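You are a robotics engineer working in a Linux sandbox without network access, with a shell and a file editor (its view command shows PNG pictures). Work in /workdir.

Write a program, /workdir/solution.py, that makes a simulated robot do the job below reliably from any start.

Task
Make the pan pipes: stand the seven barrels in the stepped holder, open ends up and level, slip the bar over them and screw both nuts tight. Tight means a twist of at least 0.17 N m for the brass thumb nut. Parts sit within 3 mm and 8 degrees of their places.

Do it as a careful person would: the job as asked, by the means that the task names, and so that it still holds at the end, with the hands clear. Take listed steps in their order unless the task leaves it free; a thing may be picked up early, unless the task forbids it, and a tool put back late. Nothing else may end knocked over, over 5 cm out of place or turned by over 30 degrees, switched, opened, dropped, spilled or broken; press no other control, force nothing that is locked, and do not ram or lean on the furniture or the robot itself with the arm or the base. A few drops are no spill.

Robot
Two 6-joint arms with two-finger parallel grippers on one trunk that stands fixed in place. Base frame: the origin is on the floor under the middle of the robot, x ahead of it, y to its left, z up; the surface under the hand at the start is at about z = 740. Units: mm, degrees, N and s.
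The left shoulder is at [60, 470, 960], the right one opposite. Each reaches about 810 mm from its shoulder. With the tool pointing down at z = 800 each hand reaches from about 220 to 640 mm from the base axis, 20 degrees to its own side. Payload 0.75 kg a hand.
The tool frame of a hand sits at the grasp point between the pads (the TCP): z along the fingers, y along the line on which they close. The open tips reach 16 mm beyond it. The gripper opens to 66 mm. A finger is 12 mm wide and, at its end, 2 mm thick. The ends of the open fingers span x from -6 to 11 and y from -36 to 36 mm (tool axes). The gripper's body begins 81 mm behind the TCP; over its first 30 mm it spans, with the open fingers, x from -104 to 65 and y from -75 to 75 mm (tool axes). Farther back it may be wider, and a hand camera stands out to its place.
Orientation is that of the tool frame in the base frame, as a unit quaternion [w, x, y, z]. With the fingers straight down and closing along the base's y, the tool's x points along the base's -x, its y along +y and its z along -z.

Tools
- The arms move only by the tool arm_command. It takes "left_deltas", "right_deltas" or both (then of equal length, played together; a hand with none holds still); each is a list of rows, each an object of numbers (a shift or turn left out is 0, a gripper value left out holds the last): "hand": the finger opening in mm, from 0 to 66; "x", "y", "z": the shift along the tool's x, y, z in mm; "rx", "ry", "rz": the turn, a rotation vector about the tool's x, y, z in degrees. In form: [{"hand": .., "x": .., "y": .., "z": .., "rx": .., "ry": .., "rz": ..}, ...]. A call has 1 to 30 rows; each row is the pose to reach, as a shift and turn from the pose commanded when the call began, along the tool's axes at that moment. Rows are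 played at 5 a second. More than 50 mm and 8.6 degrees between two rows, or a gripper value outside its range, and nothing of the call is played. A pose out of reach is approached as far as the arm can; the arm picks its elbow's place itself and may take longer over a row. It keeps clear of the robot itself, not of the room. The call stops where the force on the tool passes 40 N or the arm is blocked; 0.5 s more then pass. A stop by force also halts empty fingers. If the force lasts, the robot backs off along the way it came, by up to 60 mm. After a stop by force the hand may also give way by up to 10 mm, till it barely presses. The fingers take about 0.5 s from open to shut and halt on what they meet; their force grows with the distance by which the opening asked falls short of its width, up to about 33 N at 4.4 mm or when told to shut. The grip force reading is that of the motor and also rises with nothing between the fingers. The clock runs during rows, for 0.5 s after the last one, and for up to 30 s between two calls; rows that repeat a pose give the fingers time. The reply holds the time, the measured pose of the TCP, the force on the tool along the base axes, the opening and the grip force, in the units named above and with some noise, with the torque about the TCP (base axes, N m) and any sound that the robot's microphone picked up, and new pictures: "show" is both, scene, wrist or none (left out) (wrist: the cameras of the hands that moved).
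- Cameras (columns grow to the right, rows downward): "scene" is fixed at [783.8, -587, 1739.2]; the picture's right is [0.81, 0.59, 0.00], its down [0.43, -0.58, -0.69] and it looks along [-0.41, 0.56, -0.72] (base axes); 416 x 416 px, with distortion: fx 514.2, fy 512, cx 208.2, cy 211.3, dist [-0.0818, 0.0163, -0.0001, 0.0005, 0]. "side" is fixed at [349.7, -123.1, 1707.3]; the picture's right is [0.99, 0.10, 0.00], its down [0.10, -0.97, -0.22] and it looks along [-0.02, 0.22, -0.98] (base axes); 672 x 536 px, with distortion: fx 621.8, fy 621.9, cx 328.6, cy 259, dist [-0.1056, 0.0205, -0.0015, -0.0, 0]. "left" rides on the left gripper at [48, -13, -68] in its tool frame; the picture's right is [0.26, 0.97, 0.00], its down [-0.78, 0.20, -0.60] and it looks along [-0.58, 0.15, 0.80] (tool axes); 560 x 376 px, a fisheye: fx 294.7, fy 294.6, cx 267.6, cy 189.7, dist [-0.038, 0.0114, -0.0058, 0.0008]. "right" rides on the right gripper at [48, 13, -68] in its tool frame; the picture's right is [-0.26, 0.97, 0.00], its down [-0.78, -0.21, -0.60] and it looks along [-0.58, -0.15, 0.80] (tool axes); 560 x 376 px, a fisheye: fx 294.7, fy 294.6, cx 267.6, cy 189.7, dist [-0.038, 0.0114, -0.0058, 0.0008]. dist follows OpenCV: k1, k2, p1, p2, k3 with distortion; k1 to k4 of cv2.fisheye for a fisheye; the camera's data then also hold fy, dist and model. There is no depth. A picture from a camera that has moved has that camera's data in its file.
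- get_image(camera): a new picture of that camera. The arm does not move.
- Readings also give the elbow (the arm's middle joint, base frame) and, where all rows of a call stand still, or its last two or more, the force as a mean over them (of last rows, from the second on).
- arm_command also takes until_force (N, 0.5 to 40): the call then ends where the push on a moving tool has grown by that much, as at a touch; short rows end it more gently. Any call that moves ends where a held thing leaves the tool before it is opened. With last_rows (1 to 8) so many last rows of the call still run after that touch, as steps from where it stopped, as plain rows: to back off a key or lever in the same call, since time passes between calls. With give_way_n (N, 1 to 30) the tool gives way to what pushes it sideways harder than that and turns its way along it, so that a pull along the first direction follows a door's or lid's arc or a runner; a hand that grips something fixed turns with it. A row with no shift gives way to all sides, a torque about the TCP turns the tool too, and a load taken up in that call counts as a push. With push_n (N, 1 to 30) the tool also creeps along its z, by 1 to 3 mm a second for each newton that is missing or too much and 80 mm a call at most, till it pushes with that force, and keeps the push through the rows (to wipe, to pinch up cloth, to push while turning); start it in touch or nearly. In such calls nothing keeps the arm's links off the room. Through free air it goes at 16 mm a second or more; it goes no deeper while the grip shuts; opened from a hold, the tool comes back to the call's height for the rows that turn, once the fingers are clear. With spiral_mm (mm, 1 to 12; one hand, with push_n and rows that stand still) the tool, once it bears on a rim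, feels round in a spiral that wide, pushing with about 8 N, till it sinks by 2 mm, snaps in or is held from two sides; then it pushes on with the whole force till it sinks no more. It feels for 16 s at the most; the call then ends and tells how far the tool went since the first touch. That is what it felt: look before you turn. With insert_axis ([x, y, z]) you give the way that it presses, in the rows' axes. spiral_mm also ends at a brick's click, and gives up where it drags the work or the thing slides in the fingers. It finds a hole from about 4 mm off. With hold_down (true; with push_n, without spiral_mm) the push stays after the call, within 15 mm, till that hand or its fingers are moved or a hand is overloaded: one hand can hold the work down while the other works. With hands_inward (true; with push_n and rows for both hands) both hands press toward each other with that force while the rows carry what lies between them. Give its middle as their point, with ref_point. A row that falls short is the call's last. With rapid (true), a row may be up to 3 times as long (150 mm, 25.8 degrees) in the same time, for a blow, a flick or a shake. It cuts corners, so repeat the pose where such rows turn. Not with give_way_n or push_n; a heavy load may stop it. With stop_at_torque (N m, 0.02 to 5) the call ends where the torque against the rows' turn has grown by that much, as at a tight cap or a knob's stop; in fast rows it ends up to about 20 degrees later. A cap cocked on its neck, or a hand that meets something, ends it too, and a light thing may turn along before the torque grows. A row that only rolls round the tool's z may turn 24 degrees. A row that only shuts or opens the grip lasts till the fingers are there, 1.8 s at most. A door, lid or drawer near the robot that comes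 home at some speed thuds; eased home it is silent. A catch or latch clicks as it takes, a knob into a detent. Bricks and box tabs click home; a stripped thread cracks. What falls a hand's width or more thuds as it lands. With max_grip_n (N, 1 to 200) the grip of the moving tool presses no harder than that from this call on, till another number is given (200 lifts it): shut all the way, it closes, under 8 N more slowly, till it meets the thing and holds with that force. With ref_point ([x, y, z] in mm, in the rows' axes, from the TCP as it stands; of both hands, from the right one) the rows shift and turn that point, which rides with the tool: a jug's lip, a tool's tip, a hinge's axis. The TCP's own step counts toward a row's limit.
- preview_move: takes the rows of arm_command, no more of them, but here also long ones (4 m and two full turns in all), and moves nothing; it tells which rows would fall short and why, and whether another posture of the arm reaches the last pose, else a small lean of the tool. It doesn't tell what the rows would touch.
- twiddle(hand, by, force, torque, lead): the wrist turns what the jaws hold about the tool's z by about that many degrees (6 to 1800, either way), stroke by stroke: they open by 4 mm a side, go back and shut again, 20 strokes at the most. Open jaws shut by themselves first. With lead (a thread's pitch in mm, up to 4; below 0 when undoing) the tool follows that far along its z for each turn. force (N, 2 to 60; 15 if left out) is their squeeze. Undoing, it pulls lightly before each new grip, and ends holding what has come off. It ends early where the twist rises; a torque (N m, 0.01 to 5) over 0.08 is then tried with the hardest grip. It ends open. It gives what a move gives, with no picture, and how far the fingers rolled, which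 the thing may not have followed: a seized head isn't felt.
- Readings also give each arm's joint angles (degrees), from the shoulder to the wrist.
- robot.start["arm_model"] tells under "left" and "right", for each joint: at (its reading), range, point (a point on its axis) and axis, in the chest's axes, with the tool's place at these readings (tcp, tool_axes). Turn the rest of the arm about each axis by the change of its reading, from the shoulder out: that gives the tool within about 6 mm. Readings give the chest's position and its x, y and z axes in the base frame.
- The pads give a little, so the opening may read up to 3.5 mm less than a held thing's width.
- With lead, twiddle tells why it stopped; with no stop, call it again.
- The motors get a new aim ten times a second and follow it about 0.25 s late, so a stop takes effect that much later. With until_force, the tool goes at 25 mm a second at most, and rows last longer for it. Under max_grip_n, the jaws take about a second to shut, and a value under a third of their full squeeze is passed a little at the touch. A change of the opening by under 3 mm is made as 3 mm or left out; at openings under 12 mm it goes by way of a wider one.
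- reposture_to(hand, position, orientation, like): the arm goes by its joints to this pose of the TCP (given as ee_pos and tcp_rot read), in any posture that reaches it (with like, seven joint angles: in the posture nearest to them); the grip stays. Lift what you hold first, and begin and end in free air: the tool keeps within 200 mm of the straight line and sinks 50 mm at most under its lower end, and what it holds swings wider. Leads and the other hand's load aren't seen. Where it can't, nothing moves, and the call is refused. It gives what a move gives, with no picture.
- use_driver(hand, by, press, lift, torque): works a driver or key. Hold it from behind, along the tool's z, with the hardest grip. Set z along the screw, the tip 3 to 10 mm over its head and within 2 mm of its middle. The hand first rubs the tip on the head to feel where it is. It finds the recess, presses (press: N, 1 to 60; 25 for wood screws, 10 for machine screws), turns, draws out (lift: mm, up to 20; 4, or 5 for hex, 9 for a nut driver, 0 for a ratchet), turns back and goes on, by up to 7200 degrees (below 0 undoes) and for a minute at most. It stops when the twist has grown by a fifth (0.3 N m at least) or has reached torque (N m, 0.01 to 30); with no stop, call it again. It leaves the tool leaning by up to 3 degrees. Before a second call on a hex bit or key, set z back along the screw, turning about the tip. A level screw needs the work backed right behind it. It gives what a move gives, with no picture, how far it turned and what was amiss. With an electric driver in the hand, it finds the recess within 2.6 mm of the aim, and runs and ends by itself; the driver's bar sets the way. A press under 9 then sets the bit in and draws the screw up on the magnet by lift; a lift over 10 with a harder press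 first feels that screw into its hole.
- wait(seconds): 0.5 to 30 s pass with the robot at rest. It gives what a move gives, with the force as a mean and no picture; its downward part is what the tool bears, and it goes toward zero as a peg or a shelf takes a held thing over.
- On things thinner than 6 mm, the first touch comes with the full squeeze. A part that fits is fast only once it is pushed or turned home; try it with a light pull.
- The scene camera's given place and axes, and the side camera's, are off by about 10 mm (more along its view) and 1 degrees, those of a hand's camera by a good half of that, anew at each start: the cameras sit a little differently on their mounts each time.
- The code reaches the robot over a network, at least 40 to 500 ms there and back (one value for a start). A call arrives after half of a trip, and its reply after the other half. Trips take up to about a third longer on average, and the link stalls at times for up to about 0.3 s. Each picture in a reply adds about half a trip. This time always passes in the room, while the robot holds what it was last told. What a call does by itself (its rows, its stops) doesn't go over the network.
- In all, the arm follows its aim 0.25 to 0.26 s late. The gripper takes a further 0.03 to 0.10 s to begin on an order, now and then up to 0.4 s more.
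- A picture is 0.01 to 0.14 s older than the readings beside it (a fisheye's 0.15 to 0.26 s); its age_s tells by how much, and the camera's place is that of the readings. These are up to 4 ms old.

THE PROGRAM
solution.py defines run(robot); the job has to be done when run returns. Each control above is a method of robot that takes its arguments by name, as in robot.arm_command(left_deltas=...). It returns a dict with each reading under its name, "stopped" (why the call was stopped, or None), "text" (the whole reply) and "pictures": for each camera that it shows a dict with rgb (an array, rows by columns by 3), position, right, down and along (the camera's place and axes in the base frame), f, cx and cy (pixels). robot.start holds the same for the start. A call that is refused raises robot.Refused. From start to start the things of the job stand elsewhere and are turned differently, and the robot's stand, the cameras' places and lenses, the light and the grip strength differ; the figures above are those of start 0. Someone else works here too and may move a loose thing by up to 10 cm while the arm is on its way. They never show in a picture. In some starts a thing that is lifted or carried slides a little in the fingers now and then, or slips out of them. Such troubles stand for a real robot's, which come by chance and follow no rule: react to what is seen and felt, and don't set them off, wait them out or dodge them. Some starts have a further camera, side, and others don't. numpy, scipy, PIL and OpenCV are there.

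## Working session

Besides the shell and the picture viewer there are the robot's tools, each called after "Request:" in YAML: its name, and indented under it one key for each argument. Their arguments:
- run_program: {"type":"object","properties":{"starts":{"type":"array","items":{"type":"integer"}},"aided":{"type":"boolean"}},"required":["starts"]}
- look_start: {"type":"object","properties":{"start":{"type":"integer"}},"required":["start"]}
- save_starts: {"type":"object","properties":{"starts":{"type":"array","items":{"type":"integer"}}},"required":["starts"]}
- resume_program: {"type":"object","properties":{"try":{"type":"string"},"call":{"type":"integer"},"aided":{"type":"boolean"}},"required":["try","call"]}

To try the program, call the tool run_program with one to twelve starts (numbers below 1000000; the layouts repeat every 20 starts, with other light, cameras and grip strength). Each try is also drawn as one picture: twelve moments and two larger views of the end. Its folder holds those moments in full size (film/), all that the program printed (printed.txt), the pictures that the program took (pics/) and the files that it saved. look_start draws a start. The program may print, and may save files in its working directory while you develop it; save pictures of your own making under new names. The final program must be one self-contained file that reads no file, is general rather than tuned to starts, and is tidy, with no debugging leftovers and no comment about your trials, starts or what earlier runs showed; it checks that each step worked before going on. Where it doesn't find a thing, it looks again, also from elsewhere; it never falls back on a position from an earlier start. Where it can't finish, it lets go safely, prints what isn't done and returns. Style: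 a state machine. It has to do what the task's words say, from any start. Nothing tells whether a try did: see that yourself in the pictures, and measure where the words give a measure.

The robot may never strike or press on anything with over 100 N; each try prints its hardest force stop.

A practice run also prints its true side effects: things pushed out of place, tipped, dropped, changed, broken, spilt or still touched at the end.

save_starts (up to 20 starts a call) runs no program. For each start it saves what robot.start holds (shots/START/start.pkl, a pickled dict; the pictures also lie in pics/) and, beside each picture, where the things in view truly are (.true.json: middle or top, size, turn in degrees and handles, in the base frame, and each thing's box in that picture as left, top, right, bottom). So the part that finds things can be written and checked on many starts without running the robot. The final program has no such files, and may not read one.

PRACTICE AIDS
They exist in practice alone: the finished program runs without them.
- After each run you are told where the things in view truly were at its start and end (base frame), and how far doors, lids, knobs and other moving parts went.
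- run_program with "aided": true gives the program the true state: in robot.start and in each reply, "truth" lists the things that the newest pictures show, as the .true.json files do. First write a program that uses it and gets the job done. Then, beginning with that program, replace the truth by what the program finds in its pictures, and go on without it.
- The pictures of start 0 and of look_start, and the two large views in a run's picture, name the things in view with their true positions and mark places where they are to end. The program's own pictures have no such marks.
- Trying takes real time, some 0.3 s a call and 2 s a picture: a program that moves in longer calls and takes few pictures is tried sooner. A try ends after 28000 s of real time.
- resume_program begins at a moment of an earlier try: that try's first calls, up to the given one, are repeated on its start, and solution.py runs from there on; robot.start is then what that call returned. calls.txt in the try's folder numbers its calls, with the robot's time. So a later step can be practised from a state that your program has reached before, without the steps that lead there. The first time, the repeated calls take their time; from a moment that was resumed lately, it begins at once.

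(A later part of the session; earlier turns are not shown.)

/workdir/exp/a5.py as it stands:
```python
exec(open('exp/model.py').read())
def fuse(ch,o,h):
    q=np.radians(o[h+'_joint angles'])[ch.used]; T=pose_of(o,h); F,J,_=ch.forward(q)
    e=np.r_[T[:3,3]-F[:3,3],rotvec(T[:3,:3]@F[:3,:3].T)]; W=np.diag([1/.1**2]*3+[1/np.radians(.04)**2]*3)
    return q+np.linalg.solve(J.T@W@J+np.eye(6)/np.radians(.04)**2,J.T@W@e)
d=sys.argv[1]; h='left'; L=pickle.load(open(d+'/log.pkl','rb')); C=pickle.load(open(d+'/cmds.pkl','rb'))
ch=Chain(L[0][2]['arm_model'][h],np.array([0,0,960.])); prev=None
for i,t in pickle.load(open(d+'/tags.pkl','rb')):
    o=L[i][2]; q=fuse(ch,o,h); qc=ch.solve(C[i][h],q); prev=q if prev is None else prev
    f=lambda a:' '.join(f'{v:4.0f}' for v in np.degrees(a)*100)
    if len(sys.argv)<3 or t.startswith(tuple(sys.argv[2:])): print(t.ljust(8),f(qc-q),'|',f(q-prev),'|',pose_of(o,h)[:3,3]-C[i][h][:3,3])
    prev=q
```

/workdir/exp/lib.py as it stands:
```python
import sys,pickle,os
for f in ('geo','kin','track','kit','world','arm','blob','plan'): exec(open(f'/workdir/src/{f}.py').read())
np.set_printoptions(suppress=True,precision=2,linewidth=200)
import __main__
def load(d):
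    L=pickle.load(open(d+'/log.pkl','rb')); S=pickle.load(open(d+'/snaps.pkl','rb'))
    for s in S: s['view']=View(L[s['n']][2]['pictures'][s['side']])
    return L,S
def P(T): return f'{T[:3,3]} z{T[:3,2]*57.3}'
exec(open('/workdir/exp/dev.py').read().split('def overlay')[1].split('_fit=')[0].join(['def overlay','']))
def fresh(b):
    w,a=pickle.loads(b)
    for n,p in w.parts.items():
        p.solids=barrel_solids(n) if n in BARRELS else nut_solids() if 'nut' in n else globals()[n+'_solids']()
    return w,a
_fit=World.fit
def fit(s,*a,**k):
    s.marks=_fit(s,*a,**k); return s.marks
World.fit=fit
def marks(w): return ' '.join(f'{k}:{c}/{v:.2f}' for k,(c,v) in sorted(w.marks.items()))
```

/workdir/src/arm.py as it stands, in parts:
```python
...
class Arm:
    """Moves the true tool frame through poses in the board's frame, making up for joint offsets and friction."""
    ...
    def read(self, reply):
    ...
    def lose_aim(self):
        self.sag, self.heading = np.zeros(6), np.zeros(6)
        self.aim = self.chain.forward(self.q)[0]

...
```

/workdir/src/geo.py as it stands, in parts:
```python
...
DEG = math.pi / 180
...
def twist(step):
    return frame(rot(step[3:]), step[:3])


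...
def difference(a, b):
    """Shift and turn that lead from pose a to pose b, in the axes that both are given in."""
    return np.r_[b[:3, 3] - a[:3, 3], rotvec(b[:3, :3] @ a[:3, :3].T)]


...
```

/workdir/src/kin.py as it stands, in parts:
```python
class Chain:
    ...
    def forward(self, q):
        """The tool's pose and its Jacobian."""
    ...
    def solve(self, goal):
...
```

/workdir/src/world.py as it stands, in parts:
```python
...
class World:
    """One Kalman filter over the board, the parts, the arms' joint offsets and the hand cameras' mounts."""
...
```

```bash
cd /workdir && cut -c1-250 runs/019_start3/printed.txt | head -130
```

```text
== survey None call 0 t 0 real 0
  look 0 l th-1 az-0 d [0. 0. 0.] [0. 0. 0.] fingers:118/1.00  
  look 1 r th-1 az0 d [0. 0. 0.] [0. 0. 0.] fingers:118/1.00  
  look 4 r th-1 az65 d [ 14.  -29.7   1.5] [4.3 2.8 3.3] board:344/0.94 fingers:105/0.94 holder:115/0.94 orange:41/0.63  
  look 5 r th15 az165 d [ 0.6 -1.4  0.3] [0.1 0.  0. ] board:323/0.73 fingers:110/0.75 holder:155/0.90 yellow:53/0.64  
  look 7 r th15 az-45 d [-0.7 -0.2 -0.3] [ 0.1 -0.1  0.2] board:223/0.95 fingers:114/0.98 holder:200/0.96  
  look 10 l th1 az-57 d [-7.   0.7  0.8] [-0.3 -1.7  0.2] board:372/0.91 fingers:114/0.87 holder:163/0.83  
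  look 12 l th15 az90 d [-1.1 -1.8 -0.3] [ 0.1 -0.4  0.2] bar:80/0.62 board:277/0.95 fingers:89/0.88 holder:130/0.98  
  look 14 l th15 az-165 d [ 0.2  0.9 -0.2] [ 0.1 -0.  -0.3] board:374/0.76 fingers:108/0.65 green:6/0.00 holder:216/0.89 purple:37/0.65  
== pick red call 14 t 71 real 45
  look 17 l th-0 az16 d [ 0.6 -0.2  1.4] [-0.1 -0.1  0.2] board:276/0.94 fingers:116/0.97 holder:50/0.94 purple:41/0.63 red:84/0.88  | est-true [-0.3 -0.2 -0.1] tilt 0/0
      recheck gain 0.000 match 0.86 d [0. 0. 0.] 0.0deg [ 59.8 159.7  10.9] z[-0.   0.1 57.3]
== carry red call 22 t 92 real 57
  look 26 l th-0 az-136 d [-0.3 -0.1 -1.6] [ 0.1  0.1 -0. ] board:206/0.88 fingers:71/0.83 holder:199/0.96 red:66/0.92  | est-true [-0.2  0.1 -1.5] tilt 1/1
      recheck gain 0.017 match 0.88 d [-0.7 -0.7 -0. ] 1.0deg hand [ 0.1  0.  91.9] -0.9
== insert red call 26 t 106 real 69
  look 27 l th1 az-135 d [0.2 0.1 0.5] [-0. -0. -0.] blue:43/0.70 board:194/0.81 fingers:73/0.74 holder:178/0.92 red:51/0.90  | est-true [ 0.1  0.1 -0.6] tilt 0/1
      recheck gain 0.050 match 0.87 d [0. 0. 1.] 0.5deg hand [ 0.1  0.  92. ] -0.8
      ease 28 gap [-0.3  0.1 33.8] tilt 0.2 F [0.9, -1.9, 1.7]
      ease 29 gap [ 0.5 -0.2 28.9] tilt 0.3 F [-0.2, -0.6, 1.9]
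      ease 30 gap [ 1.3  0.4 21.5] tilt 0.4 F [0.4, -0.9, 1.6]
      ease 31 gap [ 1.1  0.4 12. ] tilt 0.1 F [0.1, -0.4, 2.6]
      ease 32 gap [1.5 0.1 2.6] tilt 0.2 F [0.0, -0.5, 1.6]
  look 32 l th1 az-135 d [-0.2 -0.1 -0.4] [-0.1 -0.   0.1] board:212/0.86 fingers:72/0.83 holder:181/0.82 red:27/0.78  | est-true [ 0.2  0.  -0.5] tilt 0/1
      recheck gain 0.041 match 0.82 d [-0.  0.  0.] 2.1deg hand [ 0.1 -0.  91.7] -0.9
  look 34 l th1 az-135 d [ 0.3  0.5 -0.2] [ 0.1  0.  -0. ] blue:43/0.70 board:264/0.86 fingers:111/0.82 holder:184/0.92 red:45/0.78  | est-true [ 0.6  0.2 -0.4] tilt 0/0
      recheck gain 0.098 match 0.59 d [0.  0.  2.5] 0.0deg [45.3 50.8 18.6] z[ 0.3  0.4 57.3]
== pick orange call 34 t 125 real 88
  look 39 r th29 az165 d [ 0.8 -0.7  0.6] [ 0.1 -0.1 -0. ] board:261/0.92 fingers:119/0.40 holder:57/0.75 orange:80/0.90 REFUTED {'fingers'} | est-true [ 0.7 -0.8 -0.2] tilt 0/0
      recheck gain 0.020 match 0.74 d [-0.5  0.   0. ] 4.6deg [   0.9 -190.8   10.8] z[-0.3  0.  57.3]
== carry orange call 44 t 154 real 105
  look 47 r th30 az75 d [-1.5  0.3  0. ] [0.1 0.1 0.1] board:191/0.97 fingers:83/0.89 holder:41/0.98 orange:88/0.69  | est-true [-1.3 -2.1  2.3] tilt 1/1
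      recheck gain 0.108 match 0.72 d [-0.7 -2.5 -1.5] 1.7deg hand [ 1.5 -0.1 82. ] -31.0
  look 47 r th30 az75 d [ 0.1 -0.  -0. ] [0. 0. 0.] board:196/0.96 fingers:88/0.89 holder:42/0.95 orange:102/0.89  | est-true [-0.7 -0.9  0.1] tilt 2/1
== insert orange call 47 t 164 real 116
  look 48 r th28 az75 d [-0.  -0.1 -0.3] [-0.  0. -0.] blue:35/0.69 board:206/0.96 fingers:80/0.85 holder:69/0.91 orange:107/0.92  | est-true [-0.6 -0.6  0.3] tilt 0/2
      recheck gain 0.013 match 0.79 d [-0.1 -0.2  0.4] 0.6deg hand [ 2.2 -0.2 84. ] -27.7
      ease 49 gap [ 1.   0.9 33.8] tilt 0.4 F [-6.6, -8.9, -0.7]
      ease 50 gap [ 2.2  2.5 31.4] tilt 0.6 F [-0.9, -0.2, 0.5]
      ease 51 gap [ 3.9  5.1 27.6] tilt 1.3 F [2.8, 4.5, 7.7]
orange: it caught on the rim
== recover orange call 51 t 174 real 126
== carry orange call 51 t 174 real 126
  look 54 r th28 az75 d [-0.1 -0.1  0.1] [ 0.  0. -0.] board:201/0.98 fingers:89/0.87 holder:39/0.95 orange:109/0.92  | est-true [-0.4 -1.   0.5] tilt 0/3
      recheck gain 0.001 match 0.79 d [ 0.1  0.2 -0.4] 0.0deg hand [ 2.2 -0.2 84.1] -28.6
== insert orange call 54 t 180 real 133
  look 55 r th28 az75 d [-0.   0.3  0.9] [ 0.1 -0.   0. ] board:195/0.99 fingers:84/0.86 holder:57/0.93 orange:109/0.90  | est-true [-0.2 -0.5  1.2] tilt 1/2
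      recheck gain 0.001 match 0.79 d [ 0.1  0.2 -0.4] 0.0deg hand [ 2.2 -0.2 84.1] -28.8
      ease 56 gap [ 0.4 -1.7 31.3] tilt 0.8 F [-1.7, -4.4, 1.1]
      ease 57 gap [-1.1 -1.2 27.3] tilt 1.1 F [-5.8, -8.3, 0.5]
      ease 58 gap [ 0.2  2.2 18.9] tilt 0.6 F [-0.7, -2.2, 0.8]
  look 58 r th28 az75 d [ 0.  -0.4 -0.9] [-0.1  0.   0. ] board:199/0.97 fingers:82/0.85 holder:84/0.95 orange:89/0.94  | est-true [ 0.  -0.5  1. ] tilt 1/4
      recheck gain 0.007 match 0.74 d [ 0. -0.  0.] 2.3deg hand [ 2.2 -0.2 84.1] -29.2
  look 60 r th28 az74 d [-0.1 -0.3 -1.7] [-0.1  0.1 -0.1] board:208/1.00 fingers:113/0.94 holder:39/0.97 orange:62/0.85 red:23/0.57  | est-true [ 0.5 -0.7 -0.6] tilt 0/0
      recheck gain 0.055 match 0.79 d [0.  0.  1.5] 0.0deg [45.6 33.4 30.4] z[-0.1 -0.1 57.3]
== pick yellow call 60 t 195 real 152
  look 62 r th-30 az-30 d [2.1 0.5 0.6] [ 0.1 -0.   0.1] bar:9/0.67 board:272/0.93 fingers:115/0.92 holder:78/0.76 yellow:74/0.50  | est-true [-0.2 -0.   0.4] tilt 0/0
      recheck gain 0.041 match -0.74 d [0. 0. 0.] 5.2deg [  60.1 -160.    10.7] z[-0.4  0.  57.3]
== carry yellow call 67 t 213 real 166
  look 70 r th-31 az-90 d [ 0.6 -0.1  0.2] [ 0.  -0.2 -0.1] bar:68/0.65 blue:32/0.69 board:231/0.90 fingers:104/0.76 holder:147/0.87 orange:33/0.61 yellow:32/0.88  | est-true [0.5 0.2 0.7] tilt 2/1
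      recheck gain 0.061 match -0.69 d [0. 0. 0.] 2.6deg hand [-2.3 -0.  69.5] 28.5
== insert yellow call 70 t 222 real 174
  look 71 r th-29 az-90 d [-0.8  0.5 -0.3] [0.1 0.1 0.1] bar:74/0.66 blue:38/0.68 board:195/0.91 fingers:101/0.70 holder:135/0.84 orange:66/0.68 yellow:33/0.70  | est-true [ 0.3  1.  -0. ] tilt 1/1
      recheck gain 0.119 match -0.60 d [ 0.  -0.2  0.4] 3.3deg hand [-2.3 -0.  69.4] 28.1
      ease 72 gap [ 1.   1.6 37.2] tilt 0.6 F [-3.2, -3.8, 0.5]
      ease 73 gap [ 2.8  0.5 29.8] tilt 0.7 F [-0.4, -0.2, 2.5]
      ease 74 gap [ 4.6  3.3 27. ] tilt 1.5 F [1.6, 2.3, 7.3]
yellow: it caught on the rim
== recover yellow call 74 t 234 real 185
== carry yellow call 74 t 234 real 185
  look 77 r th-28 az-90 d [ 0.1 -0.1 -0.2] [-0.  0.  0.] bar:79/0.65 blue:35/0.69 board:228/0.89 fingers:98/0.69 holder:136/0.88 orange:49/0.57 yellow:41/0.71  | est-true [-0.2  1.6 -0.4] tilt 0/2
      recheck gain 0.033 match -0.55 d [-0.  -0.9 -0.5] 2.0deg hand [-2.   0.  69.5] 27.3
== insert yellow call 77 t 239 real 191
  look 78 r th-27 az-90 d [-0.2  0.1  0.3] [ 0. -0.  0.] bar:80/0.62 board:203/0.90 fingers:103/0.75 holder:148/0.92 orange:47/0.64 yellow:46/0.61  | est-true [ 0.3  2.1 -0.6] tilt 0/3
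      recheck gain 0.048 match -0.51 d [ 0.  -0.4 -1.3] 2.6deg hand [-1.9  0.  69.6] 27.1
      ease 79 gap [ 2.4  2.9 38.4] tilt 0.8 F [0.3, 1.3, 2.4]
      ease 80 gap [ 0.9  1.7 26.7] tilt 0.9 F [4.1, 6.0, 3.6]
      ease 81 gap [ 0.3  3.  22.3] tilt 1.2 F [1.4, 4.2, 2.3]
yellow: it caught on the rim
== recover yellow call 81 t 250 real 203
== carry yellow call 81 t 250 real 203
  look 84 r th-27 az-90 d [0.5 0.  0.2] [-0.   0.1 -0.1] bar:80/0.64 board:223/0.90 fingers:97/0.78 holder:129/0.88 orange:46/0.46 yellow:42/0.62 REFUTED {'orange'} | est-true [0.3 0.7 0. ] tilt 0/1
      recheck gain 0.058 match -0.59 d [ 0.  -0.7 -3.1] 2.6deg hand [-2.2 -0.  69.2] 26.8
== insert yellow call 84 t 256 real 211
  look 85 r th-27 az-90 d [-0.4  0.1 -0.4] [ 0.  -0.   0.1] bar:80/0.60 board:195/0.91 fingers:101/0.75 holder:141/0.90 orange:46/0.54 yellow:44/0.77  | est-true [ 0.3  0.9 -0.3] tilt 0/1
      recheck gain 0.051 match -0.54 d [-0.  -0.2  0.4] 2.0deg hand [-2.4 -0.  69.2] 26.9
      ease 86 gap [ 2.1 -0.5 32. ] tilt 0.2 F [-2.6, -2.5, 1.5]
      ease 87 gap [ 2.4 -1.1 27.9] tilt 0.2 F [1.5, 2.6, 1.5]
      ease 88 gap [ 3.7  2.1 27.2] tilt 0.6 F [2.2, 1.9, 6.6]
yellow: it caught on the rim
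== recover yellow call 88 t 267 real 222
== carry yellow call 88 t 267 real 222
  look 91 r th-27 az-89 d [-0. -0.  0.] [-0.  -0.1 -0. ] bar:80/0.59 board:233/0.89 fingers:100/0.77 holder:148/0.91 orange:43/0.35 yellow:42/0.71 REFUTED {'orange'} | est-true [0.5 0.6 0.3] tilt 0/1
      recheck gain 0.038 match -0.55 d [0. 0. 0.] 2.0deg hand [-2.6 -0.1 69.2] 27.4
== insert yellow call 91 t 272 real 227
  look 92 r th-27 az-90 d [ 0.2 -0.2  0.1] [ 0. -0.  0.] bar:80/0.65 board:214/0.91 fingers:99/0.77 holder:257/0.97 yellow:46/0.76  | est-true [-0.3  0.   0.6] tilt 0/1
      recheck gain 0.002 match -0.47 d [0. 0. 0.] 0.7deg hand [-2.6 -0.1 69.2] 27.6
      ease 93 gap [-1.9  0.  35.4] tilt 0.5 F [-1.1, -3.0, 1.5]
      ease 94 gap [-1.6  0.4 28.8] tilt 0.5 F [-1.2, -0.9, 1.7]
      ease 95 gap [-0.5  2.  21.4] tilt 0.4 F [1.8, 0.0, 3.0]
      ease 96 gap [-0.1  1.8 13. ] tilt 0.3 F [0.7, 0.9, 2.3]
      ease 97 gap [-0.4  1.7  4.5] tilt 0.3 F [0.8, 0.7, 2.4]
  look 97 r th-27 az-91 d [-0.3 -0.3  0.1] [ 0.1 -0.1  0. ] board:190/0.94 fingers:97/0.70 holder:183/0.91 yellow:38/0.74  | est-true [ 0.2  0.3 -0.4] tilt 0/1
      recheck gain 0.000 match -0.62 d [0. 0. 0.] 0.0deg hand [-2.5 -0.1 69.4] 27.4
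  look 99 r th-27 az-91 d [-0.7 -0.6 -1.7] [-0.2  0.2  0.1] bar:72/0.64 board:228/0.90 fingers:113/0.59 holder:226/0.84 orange:51/0.33 yellow:63/0.84 REFUTED {'orange'} | est-true [ 0.1 -0.6 -0.9] tilt 0/0
      recheck gain 0.104 match -0.08 d [ 0.   0.  -2.5] 0.0deg [45.1 17.2 41.4] z[ 0.1  0.2 57.3]
== pick green call 99 t 293 real 249
  look 103 l th1 az60 d [ 0.8 -0.3  0.2] [ 0.  -0.1 -0.1] board:197/0.99 fingers:115/0.96 green:73/0.93  | est-true [-0.2 -0.8  0.2] tilt 1/0
      recheck gain 0.083 match 0.79 d [0.5 1.  0. ] 0.0deg [ 59.9 219.6  10.9] z[-0.2 -0.6 57.3]
== carry green call 108 t 319 real 265
  look 111 l th0 az90 d [-0.5 -0.2 -0.5] [-0.1  0.1  0.1] bar:164/0.60 board:267/0.94 fingers:73/0.79 green:95/0.86 holder:377/0.97  | est-true [-0.   0.3 -1.3] tilt 1/0
      recheck gain 0.016 match 0.79 d [-0.   0.5  0. ] 0.0deg hand [ 0.8 -0.  65.9] 0.7
== insert green call 111 t 329 real 273
  look 112 l th-1 az89 d [-0.1  0.3 -0.1] [ 0.  0. -0.] bar:165/0.59 board:270/0.92 fingers:74/0.84 green:84/0.83 holder:283/0.96  | est-true [ 0.1  0.2 -1. ] tilt 1/1
      recheck gain 0.014 match 0.76 d [-0.   0.   0.5] 0.0deg hand [ 0.8 -0.1 65.9] 0.6
      ease 113 gap [ 2.8 -2.4 35.6] tilt 1.0 F [0.5, -1.3, 1.5]
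      ease 114 gap [-0.6  1.3 24.1] tilt 0.4 F [2.1, -3.7, 1.1]
      ease 115 gap [-0.4  0.7 17.5] tilt 0.9 F [1.5, -0.5, 1.7]
green: it caught on the rim
== recover green call 115 t 340 real 283
== carry green call 115 t 340 real 283
  look 118 l th-1 az90 d [-0.3 -0.1  0.1] [ 0.  -0.  -0.1] bar:161/0.60 board:267/0.91 fingers:74/0.84 green:86/0.90 holder:267/0.96  | est-true [-0.1 -0.  -1. ] tilt 0/1
      recheck gain 0.020 match 0.78 d [ 0.   0.5 -0. ] 0.0deg hand [ 0.8 -0.1 65.9] 0.5
== insert green call 118 t 346 real 289
  look 119 l th-0 az90 d [ 0.1 -0.   0. ] [-0.  0.  0.] bar:168/0.62 board:264/0.92 fingers:72/0.88 green:87/0.83 holder:263/0.92 orange:3/0.33 red:3/0.67  | est-true [-0.4 -0.3 -0.9] tilt 0/0
      recheck gain 0.023 match 0.78 d [ 0.   0.5 -0. ] 0.0deg hand [ 0.8 -0.1 66. ] 0.5
      ease 120 gap [-0.4  2.  31.8] tilt 0.4 F [-1.6, 2.2, 0.7]
      ease 121 gap [-1.1  2.5 26.3] tilt 0.8 F [-4.8, 7.3, -0.1]
      ease 122 gap [ 1.3 -0.8 24.4] tilt 0.2 F [1.6, -2.2, 6.8]
green: it caught on the rim
```

View /workdir/runs/019_start3/film.png

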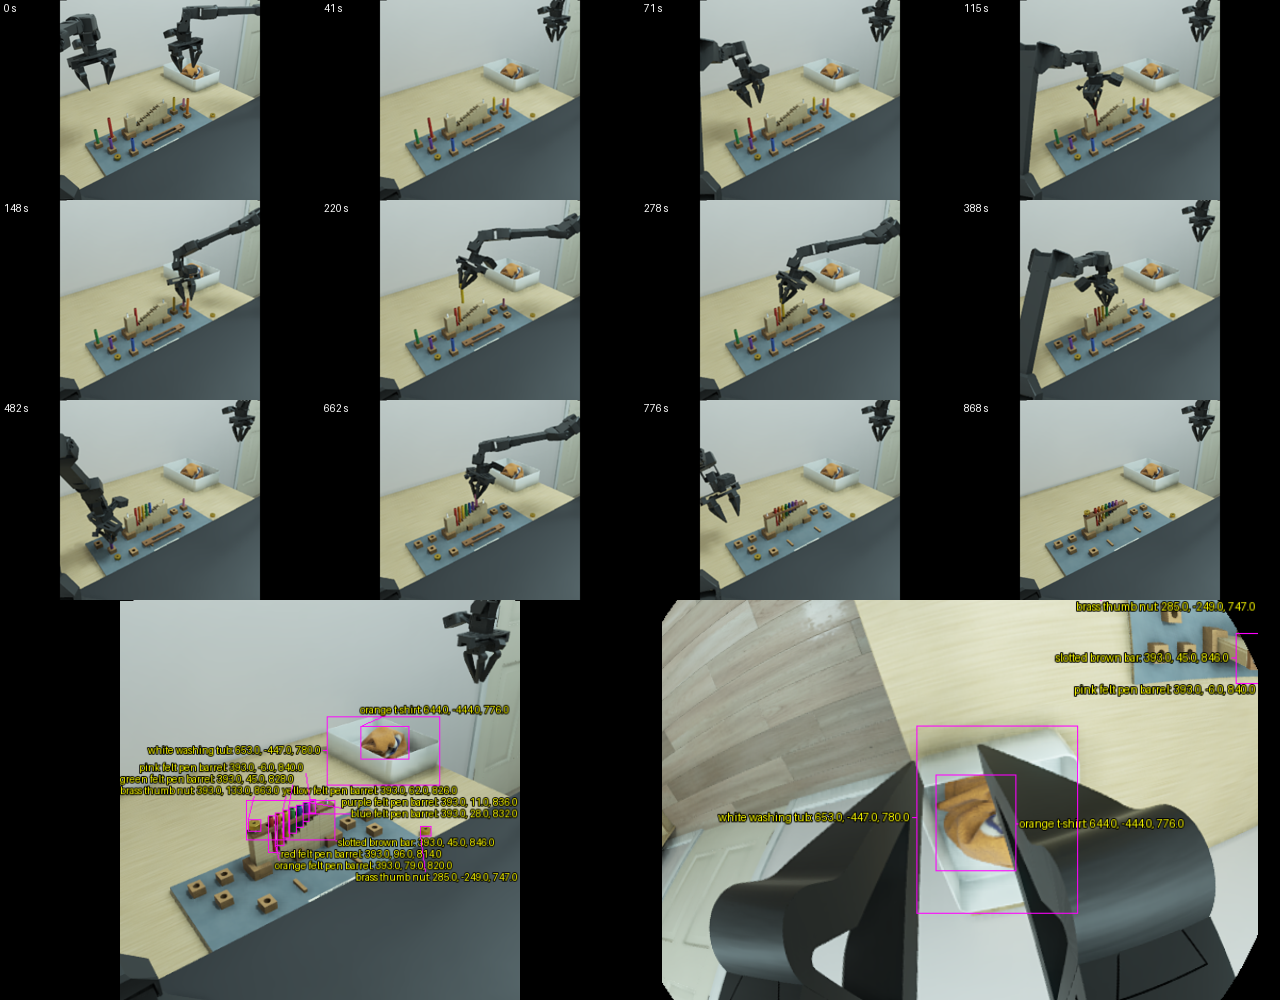

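```bash
cd /workdir && cat exp/model.py | head -70; cat > tmp/j1.py <<'E'
exec(open('/workdir/exp/lib.py').read())
def trace(d):
    L=pickle.load(open(f'/workdir/runs/{d}/log.pkl','rb'))
    class R: start=L[0][2]
    w=World(); arms={s:Arm(R,w,s) for s in('left','right')}; out=[]
    for n,(name,k,o) in enumerate(L):
        if name!='arm_command': continue
        s='left' if 'left_deltas' in k else 'right'; a=arms[s]; q0=a.q; A0=a.aim
        poses=[A0@twist(np.array([r['x'],r['y'],r['z'],r['rx']*DEG,r['ry']*DEG,r['rz']*DEG])) for r in k[s+'_deltas']]
        a.read(o); a.aim=poses[-1]
        stopped=bool(o['stopped'] or 'out of reach' in o['text'])
        out.append(dict(n=n,side=s,q0=q0,q=a.q,aims=np.array([a.chain.solve(T) for T in [A0]+poses]),stopped=stopped,F=o[s+'_force'],chain=a.chain,t=o['time_s'],w=a.width))
        if stopped: a.lose_aim()
    return out
if __name__=='__main__' and len(sys.argv)>3:
    for c in trace(sys.argv[1]):
        if int(sys.argv[2])<=c['n']<=int(sys.argv[3]):
            print(c['n'],c['side'][0],len(c['aims'])-1,'daim',(c['aims'][-1]-c['aims'][0])/DEG,'dq',(c['q']-c['q0'])/DEG,'lag',(c['aims'][-1]-c['q'])/DEG,'q',(c['q']/DEG).round())
E
python3 tmp/j1.py 019_start3 109 130;python3 tmp/j1.py 019_start3 46 58
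```

```text
import sys; sys.path.insert(0,'/workdir/src')
for f in ('geo','kin','track'): exec(open(f'/workdir/old/{f}.py').read())
import pickle
np.set_printoptions(suppress=True,precision=2,linewidth=200)
BAR={'pink':(58,60,-220),'purple':(65,0,190),'blue':(73,-60,130),'green':(82,60,220),'yellow':(87,60,-160),'orange':(98,0,-190),'red':(110,60,160)}
P0=dict(bx=110,by=260,bz=11,sock=13,sockz=27,sockr=7,ebx=25,eby0=72,eby1=112,mbx=25,mby=12,blz=36,batx=20,baty=70,batw=4,barx=14,bary=100,barz=27,slotx=6.8,sloty=59,barh=88,barr=3.5,
  hx=13,hy=100,post=63,postz=104,pitch=18,hr=6.6,rad=6,rin=4.7,labx0=-106,labx1=-90,laby=55,
  **{f's{i}':157-v[0] for i,v in enumerate(BAR.values())},**{f'l{i}':v[0] for i,v in enumerate(BAR.values())},
  fa0=3,fa1=17,ft0=1,ft1=22,fb0=3,fb1=17)
def fingers(p,w):
    out=[]
    for s in (-1,1):
        c=[(x,s*(w/2+y),z) for z,a,t in ((16,p['fa0'],p['ft0']),(-30,p['fa1'],p['ft1'])) for x,y in ((-a,0),(a,0),(a,t),(-a,t))]
        out.append(Solid('finger',c))
    return out
def kit(p):
    S=[box('board',(-p['bx'],p['bx']),(-p['by'],p['by']),(p['bz']-.5,p['bz'])),box('table',(-p['bx']+.1,p['bx']-.1),(-p['by']+.1,p['by']-.1),(0,p['bz']-.5),False),box('label',(p['labx0'],p['labx1']),(-p['laby'],p['laby']),(p['bz'],p['bz']+.2))]
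    z=(p['bz'],p['blz'])
    for s in (-1,1):
        S.append(box('block',(45-p['ebx'],45+p['ebx']),(s*p['eby0'],s*p['eby1']),z))
        S.append(box('block',(-50-p['batx'],-50+p['batx']),(-20+s*p['baty']-p['batw'],-20+s*p['baty']+p['batw']),(11,19)))
        S.append(box('bar',(-50-p['barx'],-50+p['barx']),(-20+s*p['sloty'],-20+s*p['bary']),(19,p['barz'])))
        S.append(box('bar',(-50+s*p['slotx'],-50+s*p['barx']),(-20-p['sloty'],-20+p['sloty']),(19,p['barz'])))
        S.append(opening(-50,-20+s*p['barh'],p['barz'],p['barr']))
        S.append(box('ply',(45-p['hx'],45+p['hx']),(s*p['post'],s*p['hy']),(11,p['postz'])))
        S.append(cylinder('steel',45,s*88,(p['postz'],122),3,False))
    S.append(box('block',(45-p['mbx'],45+p['mbx']),(-p['mby'],p['mby']),z))
    for i,(n,(l,x,y)) in enumerate(BAR.items()):
        a=p['sock']; yy=(i-3)*p['pitch']; l=p[f'l{i}']
        S.append(box('block',(x-a,x+a),(y-a,y+a),(11,p['sockz'])))
        S.append(cylinder(n,x,y,(11,11+l),p['rad'])); S.append(opening(x,y,11+l,p['rin'],False))
        S.append(box('ply',(45-p['hx'],45+p['hx']),(yy-p['pitch']/2,yy+p['pitch']/2),(11,p[f's{i}'])))
        S.append(opening(45,yy,p[f's{i}'],p['hr']))
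    return S
def fmask(w):
    out=[]
    for s in (-1,1):
        out.append(Solid('steel',[(x,s*(w/2+y),z) for z,a,t in ((22,9,7),(-30,24,40),) for x,y in ((-a,-4),(a,-4),(a,t),(-a,t))],traced=False))
        out.append(Solid('steel',[(x,s*(w/2+y),z) for z,a,t in ((-18,22,50),(-75,32,55),) for x,y in ((-a,-4),(a,-4),(a,t),(-a,t))],traced=False))
    return out
def coarse(v,parts,idx=0,span=8):
    E=Edges(v,parts,[idx],.03); img=cv2.GaussianBlur(np.log(v.rgb+8),(0,0),2)
    g=np.radians(np.arange(-span,span+.1,1.)); R=np.array([(a,b,c) for a in g for b in g for c in g[::2]])
    best=[]
    for r in np.array_split(R,20):
        uv=v.project(np.einsum('rij,nj->rni',Rotation.from_rotvec(r).as_matrix(),E.point))
        d=((sample(img,uv-E.normal*4)-sample(img,uv+E.normal*4))*E.weights).sum(2)/E.contrast
        best.append(np.clip(d,-.6,.6).mean(1))
    return frame(rot(R[np.concatenate(best).argmax()]))@parts[idx][0]
def refine(v,parts,idx=0,reaches=(12,8,5,3,3)):
    parts=list(parts); T0=parts[idx][0]
    for reach in reaches:
        E=Edges(v,parts,[idx]); off,ok=E.search(v,reach); g=E.slopes(v)
        J=np.hstack([g,np.cross(E.point,g)])[ok]; r=off[ok]; x=np.zeros(6)
        for it in range(8):
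            e=r-J@x; s=max(reach*.6*.7**it,reach*.15,.5); w=1/(1+(e/s)**2)**2
            x=np.linalg.solve(J.T@(J*w[:,None])+np.diag([.01]*3+[100]*3),J.T@(w*r))
        parts[idx]=(twist(x)@parts[idx][0],parts[idx][1])
    return parts[idx][0],E,off,ok
def overlay(v,E,off,ok,s=3):
    im=cv2.resize(v.rgb[...,::-1].astype(np.uint8),None,fx=s,fy=s,interpolation=cv2.INTER_CUBIC)
    for p,n,o,k in zip(E.pixel,E.normal,off,ok):
        a=tuple(((p+.5)*s-.5).round().astype(int)); b=tuple(((p+n*o+.5)*s-.5).round().astype(int))
        if k: cv2.line(im,a,b,(0,255,255),1)
        cv2.circle(im,a,1,(0,255,0) if k and abs(o)<.8 else (0,0,255),-1)
    return im
109 l 8 daim [  0.05  -8.45 -10.26   0.07  18.7   -0.23] dq [ 0.01 -8.56 -9.78 -0.   18.29 -0.02] lag [ 0.16 -1.1  -0.41 -0.14  0.28  0.19] q [30. 11. 94. -1. 75. 87.]
110 l 21 daim [ 21.55  29.65 -45.39   0.36  16.72  52.03] dq [ 21.37  28.99 -46.9    0.03  17.92  51.66] lag [ 0.34 -0.44  1.1   0.19 -0.92  0.56] q [ 52.  40.  47.  -1.  93. 139.]
111 l 6 daim [  0.17  -1.3   10.66   0.2  -10.27   0.03] dq [  0.31  -0.82  11.71  -0.08 -11.26   0.58] lag [ 0.2  -0.92  0.05  0.46  0.07  0.02] q [ 52.  40.  59.  -1.  82. 139.]
112 l 5 daim [-0.91  0.99  0.14  0.53 -1.2  -1.86] dq [-0.25  0.03 -0.32  0.3  -0.61 -1.46] lag [-0.46  0.03  0.51  0.69 -0.52 -0.38] q [ 52.  40.  59.  -1.  81. 138.]
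113 l 12 daim [ 0.19  0.37  1.59 -0.   -1.96  0.2 ] dq [-0.05  0.54  0.92  0.01 -1.98 -0.01] lag [-0.22 -0.14  1.17  0.68 -0.5  -0.17] q [ 52.  40.  60.  -1.  79. 138.]
114 l 9 daim [ 0.4  -0.52  2.29 -0.   -1.77  0.41] dq [ 0.03 -0.02  2.26  0.03 -1.67  0.12] lag [ 0.15 -0.64  1.2   0.64 -0.6   0.12] q [ 52.  40.  62.  -1.  78. 138.]
115 l 12 daim [-0.01  0.61  1.07 -0.   -1.68 -0.  ] dq [ 0.04 -0.03  1.35 -0.03 -1.76  0.12] lag [ 0.11 -0.    0.93  0.67 -0.52 -0.  ] q [ 52.  40.  63.  -1.  76. 138.]
116 l 6 daim [  0.03  -3.87 -13.08   0.02  14.34  -0.26] dq [  0.02  -2.72 -11.7    0.16  13.86  -0.2 ] lag [ 0.12 -1.15 -0.46  0.53 -0.04 -0.06] q [ 52.  37.  51.  -1.  90. 138.]
117 l 3 daim [-0.24  3.32 -2.34 -0.04  1.9   0.86] dq [-0.02  2.35 -3.43  0.15  2.55  0.38] lag [-0.11 -0.18  0.64  0.33 -0.69  0.41] q [ 52.  40.  48.  -1.  92. 138.]
118 l 6 daim [-0.21 -0.04 10.17 -0.17 -9.69 -0.03] dq [-0.01  0.22  9.22 -0.17 -9.72  0.33] lag [-0.31 -0.43  1.59  0.33 -0.66  0.06] q [ 52.  40.  57.  -1.  83. 139.]
119 l 7 daim [-0.19  0.63  1.38 -0.02 -1.52 -0.72] dq [-0.12  0.28  1.95 -0.06 -1.82 -0.17] lag [-0.37 -0.09  1.02  0.36 -0.36 -0.49] q [ 52.  40.  59.  -1.  81. 138.]
120 l 5 daim [ 0.41  0.47 -0.31  0.01 -0.16  0.41] dq [-0.02  0.36  0.25 -0.03 -0.38 -0.  ] lag [ 0.06  0.02  0.46  0.4  -0.14 -0.08] q [ 52.  41.  59.  -1.  80. 138.]
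121 l 5 daim [ 0.19  0.6  -0.49  0.   -0.11  0.19] dq [ 0.04  0.63 -0.09 -0.03 -0.06  0.16] lag [ 0.21 -0.01  0.07  0.44 -0.19 -0.05] q [ 52.  41.  59.  -1.  80. 139.]
122 l 9 daim [-0.01  0.4   0.85 -0.   -1.25  0.  ] dq [ 0.01  0.22 -0.03  0.03 -0.92  0.1 ] lag [ 0.19  0.16  0.95  0.41 -0.52 -0.14] q [ 52.  42.  59.  -1.  79. 139.]
123 l 6 daim [  0.03  -2.72 -12.65  -0.05  13.74  -0.21] dq [  0.07  -1.34 -12.13  -0.04  13.35  -0.39] lag [ 0.15 -1.22  0.43  0.39 -0.13  0.04] q [ 52.  40.  47.  -1.  93. 138.]
124 l 3 daim [-0.06 -1.24  2.47  0.1  -1.08  0.21] dq [ 0.02 -0.61  1.74  0.02 -0.81  0.02] lag [ 0.07 -1.85  1.17  0.48 -0.4   0.23] q [ 52.  40.  49.  -1.  92. 138.]
125 l 6 daim [-0.13  1.98  7.98  0.07 -8.67  0.04] dq [-0.06  0.52  7.51  0.12 -8.5   0.04] lag [-0.01 -0.4   1.64  0.43 -0.58  0.24] q [ 52.  40.  56.  -1.  83. 138.]
126 l 9 daim [ 0.09  0.17  2.42 -0.22 -2.57  0.06] dq [-0.   -0.02  3.24 -0.05 -2.94  0.02] lag [ 0.09 -0.21  0.82  0.25 -0.21  0.27] q [ 52.  40.  60.  -1.  81. 138.]
127 l 7 daim [-0.59  0.97 -1.27 -0.01  0.3  -0.59] dq [-0.17  0.69 -0.53  0.02  0.28 -0.23] lag [-0.32  0.07  0.08  0.23 -0.2  -0.09] q [ 51.  41.  59.  -1.  81. 138.]
128 l 6 daim [ 0.09  1.05 -1.19  0.    0.14  0.09] dq [-0.05  1.19 -1.26 -0.    0.06 -0.07] lag [-0.19 -0.08  0.15  0.23 -0.12  0.07] q [ 51.  42.  58.  -1.  81. 138.]
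129 l 9 daim [-0.01  0.4   0.93 -0.   -1.33  0.01] dq [-0.04  0.15  0.03 -0.02 -0.99  0.02] lag [-0.15  0.18  1.06  0.24 -0.46  0.06] q [ 51.  42.  58.  -1.  80. 138.]
130 l 6 daim [  0.03  -2.25 -13.09   0.    13.69   0.26] dq [  0.03  -1.19 -12.8   -0.18  13.76   0.44] lag [-0.15 -0.89  0.76  0.43 -0.54 -0.13] q [ 51.  41.  45.  -1.  94. 139.]
46 r 26 daim [ 18.33  15.12 -24.08 -13.22 -37.16 105.05] dq [ 18.01  13.9  -24.79 -13.4  -36.12 105.12] lag [ 0.34 -0.14  0.34  0.13 -0.81  0.29] q [ 56.  42.  46.   9.  63. -19.]
47 r 8 daim [  0.06   0.95  11.39   2.07 -11.54  -3.44] dq [  0.26   0.99  10.21   1.42 -11.4   -2.16] lag [ 0.14 -0.18  1.51  0.78 -0.96 -0.99] q [ 57.  43.  56.  11.  52. -21.]
48 r 7 daim [-0.56  2.87 -4.89 -0.9   3.93  1.36] dq [-0.1   2.06 -2.31 -0.22  2.56 -0.04] lag [-0.33  0.62 -1.07  0.09  0.41  0.41] q [ 57.  45.  54.  10.  54. -21.]
49 r 6 daim [-0.24  0.67 -0.37  0.17 -0.26 -0.36] dq [-0.36  1.39 -1.79  0.24  0.72 -0.  ] lag [-0.21 -0.09  0.35  0.02 -0.57  0.05] q [ 56.  47.  52.  11.  55. -21.]
50 r 6 daim [ 0.24 -0.16  1.29  0.03 -1.16  0.02] dq [-0.    0.08  0.46  0.08 -0.99 -0.03] lag [ 0.03 -0.33  1.19 -0.03 -0.74  0.11] q [ 56.  47.  52.  11.  54. -21.]
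51 r 10 daim [ 0.    0.51  0.96  0.21 -1.43 -0.35] dq [-0.02  0.12  0.74  0.29 -1.59 -0.19] lag [ 0.05  0.05  1.4  -0.11 -0.59 -0.04] q [ 56.  47.  53.  11.  53. -21.]
52 r 7 daim [ -0.    -0.64 -17.01  -1.56  16.44   3.99] dq [ -0.02  -0.63 -15.51  -2.02  16.08   3.91] lag [ 0.07  0.05 -0.1   0.36 -0.22  0.04] q [ 56.  46.  38.   9.  69. -17.]
53 r 3 daim [ 0.5  -2.08  1.3  -0.5   1.19 -0.27] dq [ 0.44 -0.35  0.13 -0.58  1.42  0.26] lag [ 0.13 -1.69  1.07  0.44 -0.45 -0.49] q [ 57.  46.  38.   8.  70. -17.]
54 r 8 daim [ -0.35   1.49  12.28   1.36 -12.48  -2.92] dq [ -0.    -0.43  12.49   1.21 -12.5   -2.75] lag [-0.22  0.23  0.86  0.59 -0.42 -0.67] q [ 57.  45.  50.  10.  58. -19.]
55 r 9 daim [-0.37  0.15  2.88  0.57 -3.26 -0.88] dq [-0.3   0.18  3.    0.65 -3.08 -1.31] lag [-0.29  0.2   0.74  0.51 -0.61 -0.23] q [ 56.  46.  53.  10.  55. -21.]
56 r 8 daim [ 0.62  0.49 -0.03 -0.27 -0.56  0.64] dq [ 0.02  0.65  0.04 -0.03 -0.42  0.11] lag [ 0.31  0.03  0.67  0.27 -0.75  0.29] q [ 56.  46.  53.  10.  54. -21.]
57 r 4 daim [ 0.13  0.47 -0.37 -0.06 -0.12  0.14] dq [ 0.15  0.45 -0.15 -0.04 -0.04  0.19] lag [ 0.29  0.05  0.45  0.25 -0.82  0.24] q [ 56.  47.  53.  10.  54. -21.]
58 r 13 daim [ 0.    0.61  1.05  0.24 -1.63 -0.39] dq [ 0.02  0.69  0.52  0.32 -1.79  0.03] lag [ 0.28 -0.04  0.99  0.17 -0.67 -0.18] q [ 56.  47.  54.  11.  52. -20.]
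```

```bash
cd /workdir && cat > tmp/j2.py <<'E'
import sys; A=sys.argv[1:]; sys.argv=sys.argv[:1]
exec(open('/workdir/tmp/j1.py').read())
for c in trace(A[0]):
    if int(A[1])<=c['n']<=int(A[2]):
        f=lambda q:c['chain'].forward(q)[0]; S=np.r_[1,1,1,57.3,57.3,57.3]
        print(c['n'],c['side'][0],len(c['aims'])-1,'cmd',difference(f(c['aims'][0]),f(c['aims'][-1]))*S,'moved',difference(f(c['q0']),f(c['q']))*S,'err',difference(f(c['q']),f(c['aims'][-1]))*S,c['t'])
E
python3 tmp/j2.py 019_start3 46 58;python3 tmp/j2.py 019_start3 110 129; sed -n 47,52p runs/019_start3/calls.txt | cut -c1-400; cat exp/e7.py exp/a6.py
```

```text
46 r 26 cmd [ 38.19 226.26  -6.4    3.02   0.32 -89.65] moved [ 40.94 222.98   4.81   2.13  -1.6  -89.85] err [-2.63  3.31  0.72  0.63 -0.09 -0.04] 161.9
47 r 8 cmd [ -4.18  -1.76 -69.06  -0.27   0.45   0.78] moved [ -2.56   2.15 -61.99   0.42   0.02   0.06] err [-4.25 -0.6  -6.35 -0.06  0.35  0.68] 164.3
48 r 7 cmd [ 8.55 -0.1  -5.56 -1.78  1.02 -0.85] moved [  0.25  -0.95 -11.55  -1.98   1.12   0.43] err [ 4.06  0.24 -0.36  0.14  0.25 -0.62] 167.0
49 r 6 cmd [ 2.89  0.1  -4.62  0.   -0.   -0.  ] moved [ 4.52  1.22 -4.51 -0.12  0.38 -0.26] err [ 2.42 -0.88 -0.47  0.26 -0.14 -0.36] 169.2
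50 r 6 cmd [-2.71  0.11 -5.15  0.    0.    0.  ] moved [ 0.82  0.92 -2.44  0.38 -0.22 -0.16] err [-1.11 -1.69 -3.18 -0.12  0.08 -0.2 ] 171.2
51 r 10 cmd [-0.    0.02 -9.8   0.    0.    0.  ] moved [ 1.14  1.56 -3.78  0.69 -0.28 -0.2 ] err [-2.25 -3.23 -9.2  -0.81  0.37  0.  ] 174.0
52 r 7 cmd [ 2.63  4.62 96.41  0.94 -0.13 -0.53] moved [ 1.42 -0.39 86.48 -0.29  0.07 -0.57] err [-1.03  1.78  0.73  0.43  0.16  0.04] 176.3
53 r 3 cmd [-8.06 -4.42 12.42 -0.65 -0.34  0.86] moved [-5.57 -2.37  0.5  -1.29  0.28  0.36] err [-3.52 -0.28 12.64  1.07 -0.44  0.55] 177.7
54 r 8 cmd [  3.21  -0.57 -80.14  -0.84   0.61   0.15] moved [  0.     1.16 -60.08   0.55  -0.38   0.46] err [-0.3  -2.01 -7.42 -0.32  0.55  0.23] 180.1
55 r 9 cmd [  2.64  -2.7  -15.85   0.3   -0.1   -0.27] moved [  1.2   -2.7  -17.23   0.03  -0.03   0.25] err [ 1.13 -2.01 -6.04 -0.05  0.49 -0.28] 183.1
56 r 8 cmd [-4.4   4.13 -4.51 -0.   -0.   -0.  ] moved [ 0.28  0.39 -6.94 -0.24  0.17 -0.15] err [-3.55  1.74 -3.61  0.2   0.32 -0.13] 185.8
57 r 4 cmd [-0.39  1.74 -2.58  0.   -0.   -0.  ] moved [-1.18  0.95 -4.01 -0.22  0.2  -0.03] err [-2.76  2.52 -2.18  0.41  0.12 -0.11] 187.3
58 r 13 cmd [  0.01   0.02 -11.28   0.     0.     0.  ] moved [ 1.15  2.42 -8.41  0.6  -0.07 -0.39] err [-3.9   0.12 -5.05 -0.19  0.19  0.28] 190.7
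110 l 21 cmd [ -18.16 -219.21  -11.37   -0.19   -0.02   30.85] moved [ -14.47 -218.21    0.09   -0.06   -1.32   30.65] err [-3.28 -2.03 -1.65 -0.32 -0.02  0.19] 326.8
111 l 6 cmd [ -4.15   1.58 -43.53  -0.85  -0.4   -0.29] moved [ -4.91   1.9  -53.45  -0.26  -0.29   0.02] err [-2.51 -2.35  8.27 -0.91 -0.13 -0.12] 328.8
112 l 5 cmd [ 6.87  1.97 -9.93 -0.37  0.37 -0.88] moved [ 3.09 -1.89  1.3  -0.86 -0.29 -1.18] err [ 1.26  1.51 -2.97 -0.41  0.55  0.18] 330.9
113 l 12 cmd [ -1.68  -0.71 -11.67  -0.     0.    -0.  ] moved [ 1.84 -1.62 -9.82 -0.42 -0.31  0.01] err [-2.26  2.43 -4.82  0.01  0.86  0.17] 334.5
114 l 9 cmd [-5.16  0.55 -6.91 -0.    0.   -0.  ] moved [ -2.96   3.12 -11.44   0.42   0.38   0.07] err [-4.46 -0.14 -0.29 -0.42  0.48  0.1 ] 337.0
115 l 12 cmd [  0.06   0.06 -11.05  -0.     0.    -0.  ] moved [-0.25 -0.1  -6.62 -0.33 -0.29  0.06] err [-4.15  0.02 -4.72 -0.08  0.76  0.05] 340.2
116 l 6 cmd [  2.58  -3.83 103.88  -2.05  -1.61  -0.23] moved [-0.12 -0.93 85.95 -0.51 -0.24 -0.  ] err [-1.45 -2.88 13.2  -1.62 -0.61 -0.19] 342.2
117 l 3 cmd [  2.98   0.17 -18.85   2.28   1.77   1.11] moved [ 1.45 -2.42 -3.97  1.05  1.03  0.43] err [ 0.09 -0.29 -1.67 -0.39  0.11  0.51] 343.6
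118 l 6 cmd [ -1.02   5.3  -52.72   0.45   0.14   0.1 ] moved [  0.23   0.78 -50.18  -0.13  -0.31   0.21] err [-1.16  4.22 -4.21  0.19  0.56  0.4 ] 345.5
119 l 7 cmd [  0.58   2.15 -12.93   0.39   0.3   -0.55] moved [ -0.32   2.55 -12.73   0.36   0.22  -0.09] err [-0.26  3.82 -4.41  0.22  0.64 -0.07] 348.1
120 l 5 cmd [-2.09 -3.47 -2.83 -0.   -0.   -0.  ] moved [ 0.15  0.32 -4.67  0.2   0.12  0.01] err [-2.5   0.04 -2.58  0.02  0.52 -0.07] 350.2
121 l 5 cmd [-0.24 -2.56 -3.14 -0.    0.   -0.  ] moved [-0.25 -0.07 -5.45  0.39  0.27  0.11] err [-2.49 -2.45 -0.27 -0.37  0.25 -0.18] 352.0
122 l 9 cmd [ 0.05  0.04 -8.11 -0.    0.   -0.  ] moved [ 1.75 -2.52 -1.99 -0.59 -0.43  0.08] err [-4.19  0.11 -6.39  0.21  0.68 -0.26] 354.6
123 l 6 cmd [ 1.61 -2.11 91.41 -1.24 -1.06 -0.12] moved [ 0.27 -1.17 75.84 -0.06 -0.11 -0.25] err [-2.85 -0.82  9.18 -0.97 -0.26 -0.13] 356.7
124 l 3 cmd [-2.62  3.69 -1.38  0.06  0.17  0.26] moved [-1.99  2.19 -3.34  0.24  0.21 -0.01] err [-3.48  0.68 11.14 -1.15 -0.3   0.14] 358.1
125 l 6 cmd [  0.63   0.78 -60.07   0.96   0.85   0.12] moved [  1.03  -1.14 -44.13  -0.45  -0.19  -0.03] err [-3.89  2.6  -4.8   0.26  0.74  0.29] 360.1
126 l 9 cmd [ -1.07   1.21 -14.05   0.15  -0.16  -0.09] moved [ -1.98   2.8  -16.62   0.25   0.14  -0.02] err [-2.97  1.02 -2.23  0.16  0.43  0.22] 363.1
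127 l 7 cmd [ 6.47  0.7  -2.5   0.    0.   -0.  ] moved [ 1.58  0.53 -3.71  0.34  0.29 -0.05] err [ 1.92  1.19 -1.02 -0.18  0.14  0.27] 365.6
128 l 6 cmd [ 1.54 -3.29 -3.76 -0.    0.   -0.  ] moved [ 2.82 -2.83 -4.7  -0.01 -0.01 -0.03] err [ 0.64  0.73 -0.07 -0.18  0.15  0.3 ] 367.6
129 l 9 cmd [ 0.05  0.05 -8.58 -0.    0.   -0.  ] moved [ 2.34 -2.16 -1.57 -0.63 -0.52  0.05] err [-1.65  2.94 -7.08  0.45  0.67  0.24] 370.2
47 164.3 s arm_command
48 167.0 s arm_command
49 169.2 s arm_command
50 171.2 s arm_command
51 174.0 s arm_command
52 176.3 s arm_command
def run(robot):
    x=X(robot); h='left'; tags=[]
    def tag(t): tags.append((len(x.log)-1,t))
    try:
        x.cmd[h]=frame(DOWN,[430,130,920]); o=x.call('reposture_to',hand=h,position=[430,130,920],orientation=[0,0,1,0],like=x.last[h+'_joint angles']); tag('repost')
        q0=x.ch[h].solve(x.cmd[h],x.q(h)); n=0
        x.call('wait',seconds=10); tag('wait')
        for j,a,m in ((2,.1,10),(1,.15,10),(4,.06,8)):
            for k in list(range(1,m+1))+list(range(m-1,-1,-1)):
                n+=1; x.goq(h,[q0+np.radians(np.eye(6)[j]*a*k+np.eye(6)[5]*.6*(-1)**n)]); tag(f'st{j+1}')
    finally:
        x.save(); pickle.dump(tags,open('tags.pkl','wb'))
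exec(open('exp/a5.py').read().split('d=sys.argv')[0])
import glob
for d in sys.argv[1:]:
  L=pickle.load(open(d+'/log.pkl','rb')); C=pickle.load(open(d+'/cmds.pkl','rb'))
  for h in ('left','right'):
    ch=Chain(L[0][2]['arm_model'][h],np.array([0,0,960.])); A=[];B=[];Q=[]
    for i,(n,k,o) in enumerate(L):
        if i<3 or h+'_deltas' not in k: continue
        q=fuse(ch,o,h); qc=ch.solve(C[i][h],q)
        if qc is None: continue
        T,J,_=ch.forward(q); F=np.array(o.get(h+'_mean force',o[h+'_force'])); tau=J.T@np.r_[F/1000,o[h+'_moment']]
        A.append(np.degrees(qc-q)); B.append(tau); Q.append(q)
    if len(A)<10: continue
    A=np.array(A);B=np.array(B); print(d,h,len(A))
    for j in range(6):
        p=np.polyfit(B[:,j],A[:,j],1); print('  ',j+1,'deg/Nm',p.round(2),'res',np.std(A[:,j]-np.polyval(p,B[:,j])).round(2),'lag sd',A[:,j].std().round(2),'tau range',np.percentile(B[:,j],[3,97]).round(2))
```

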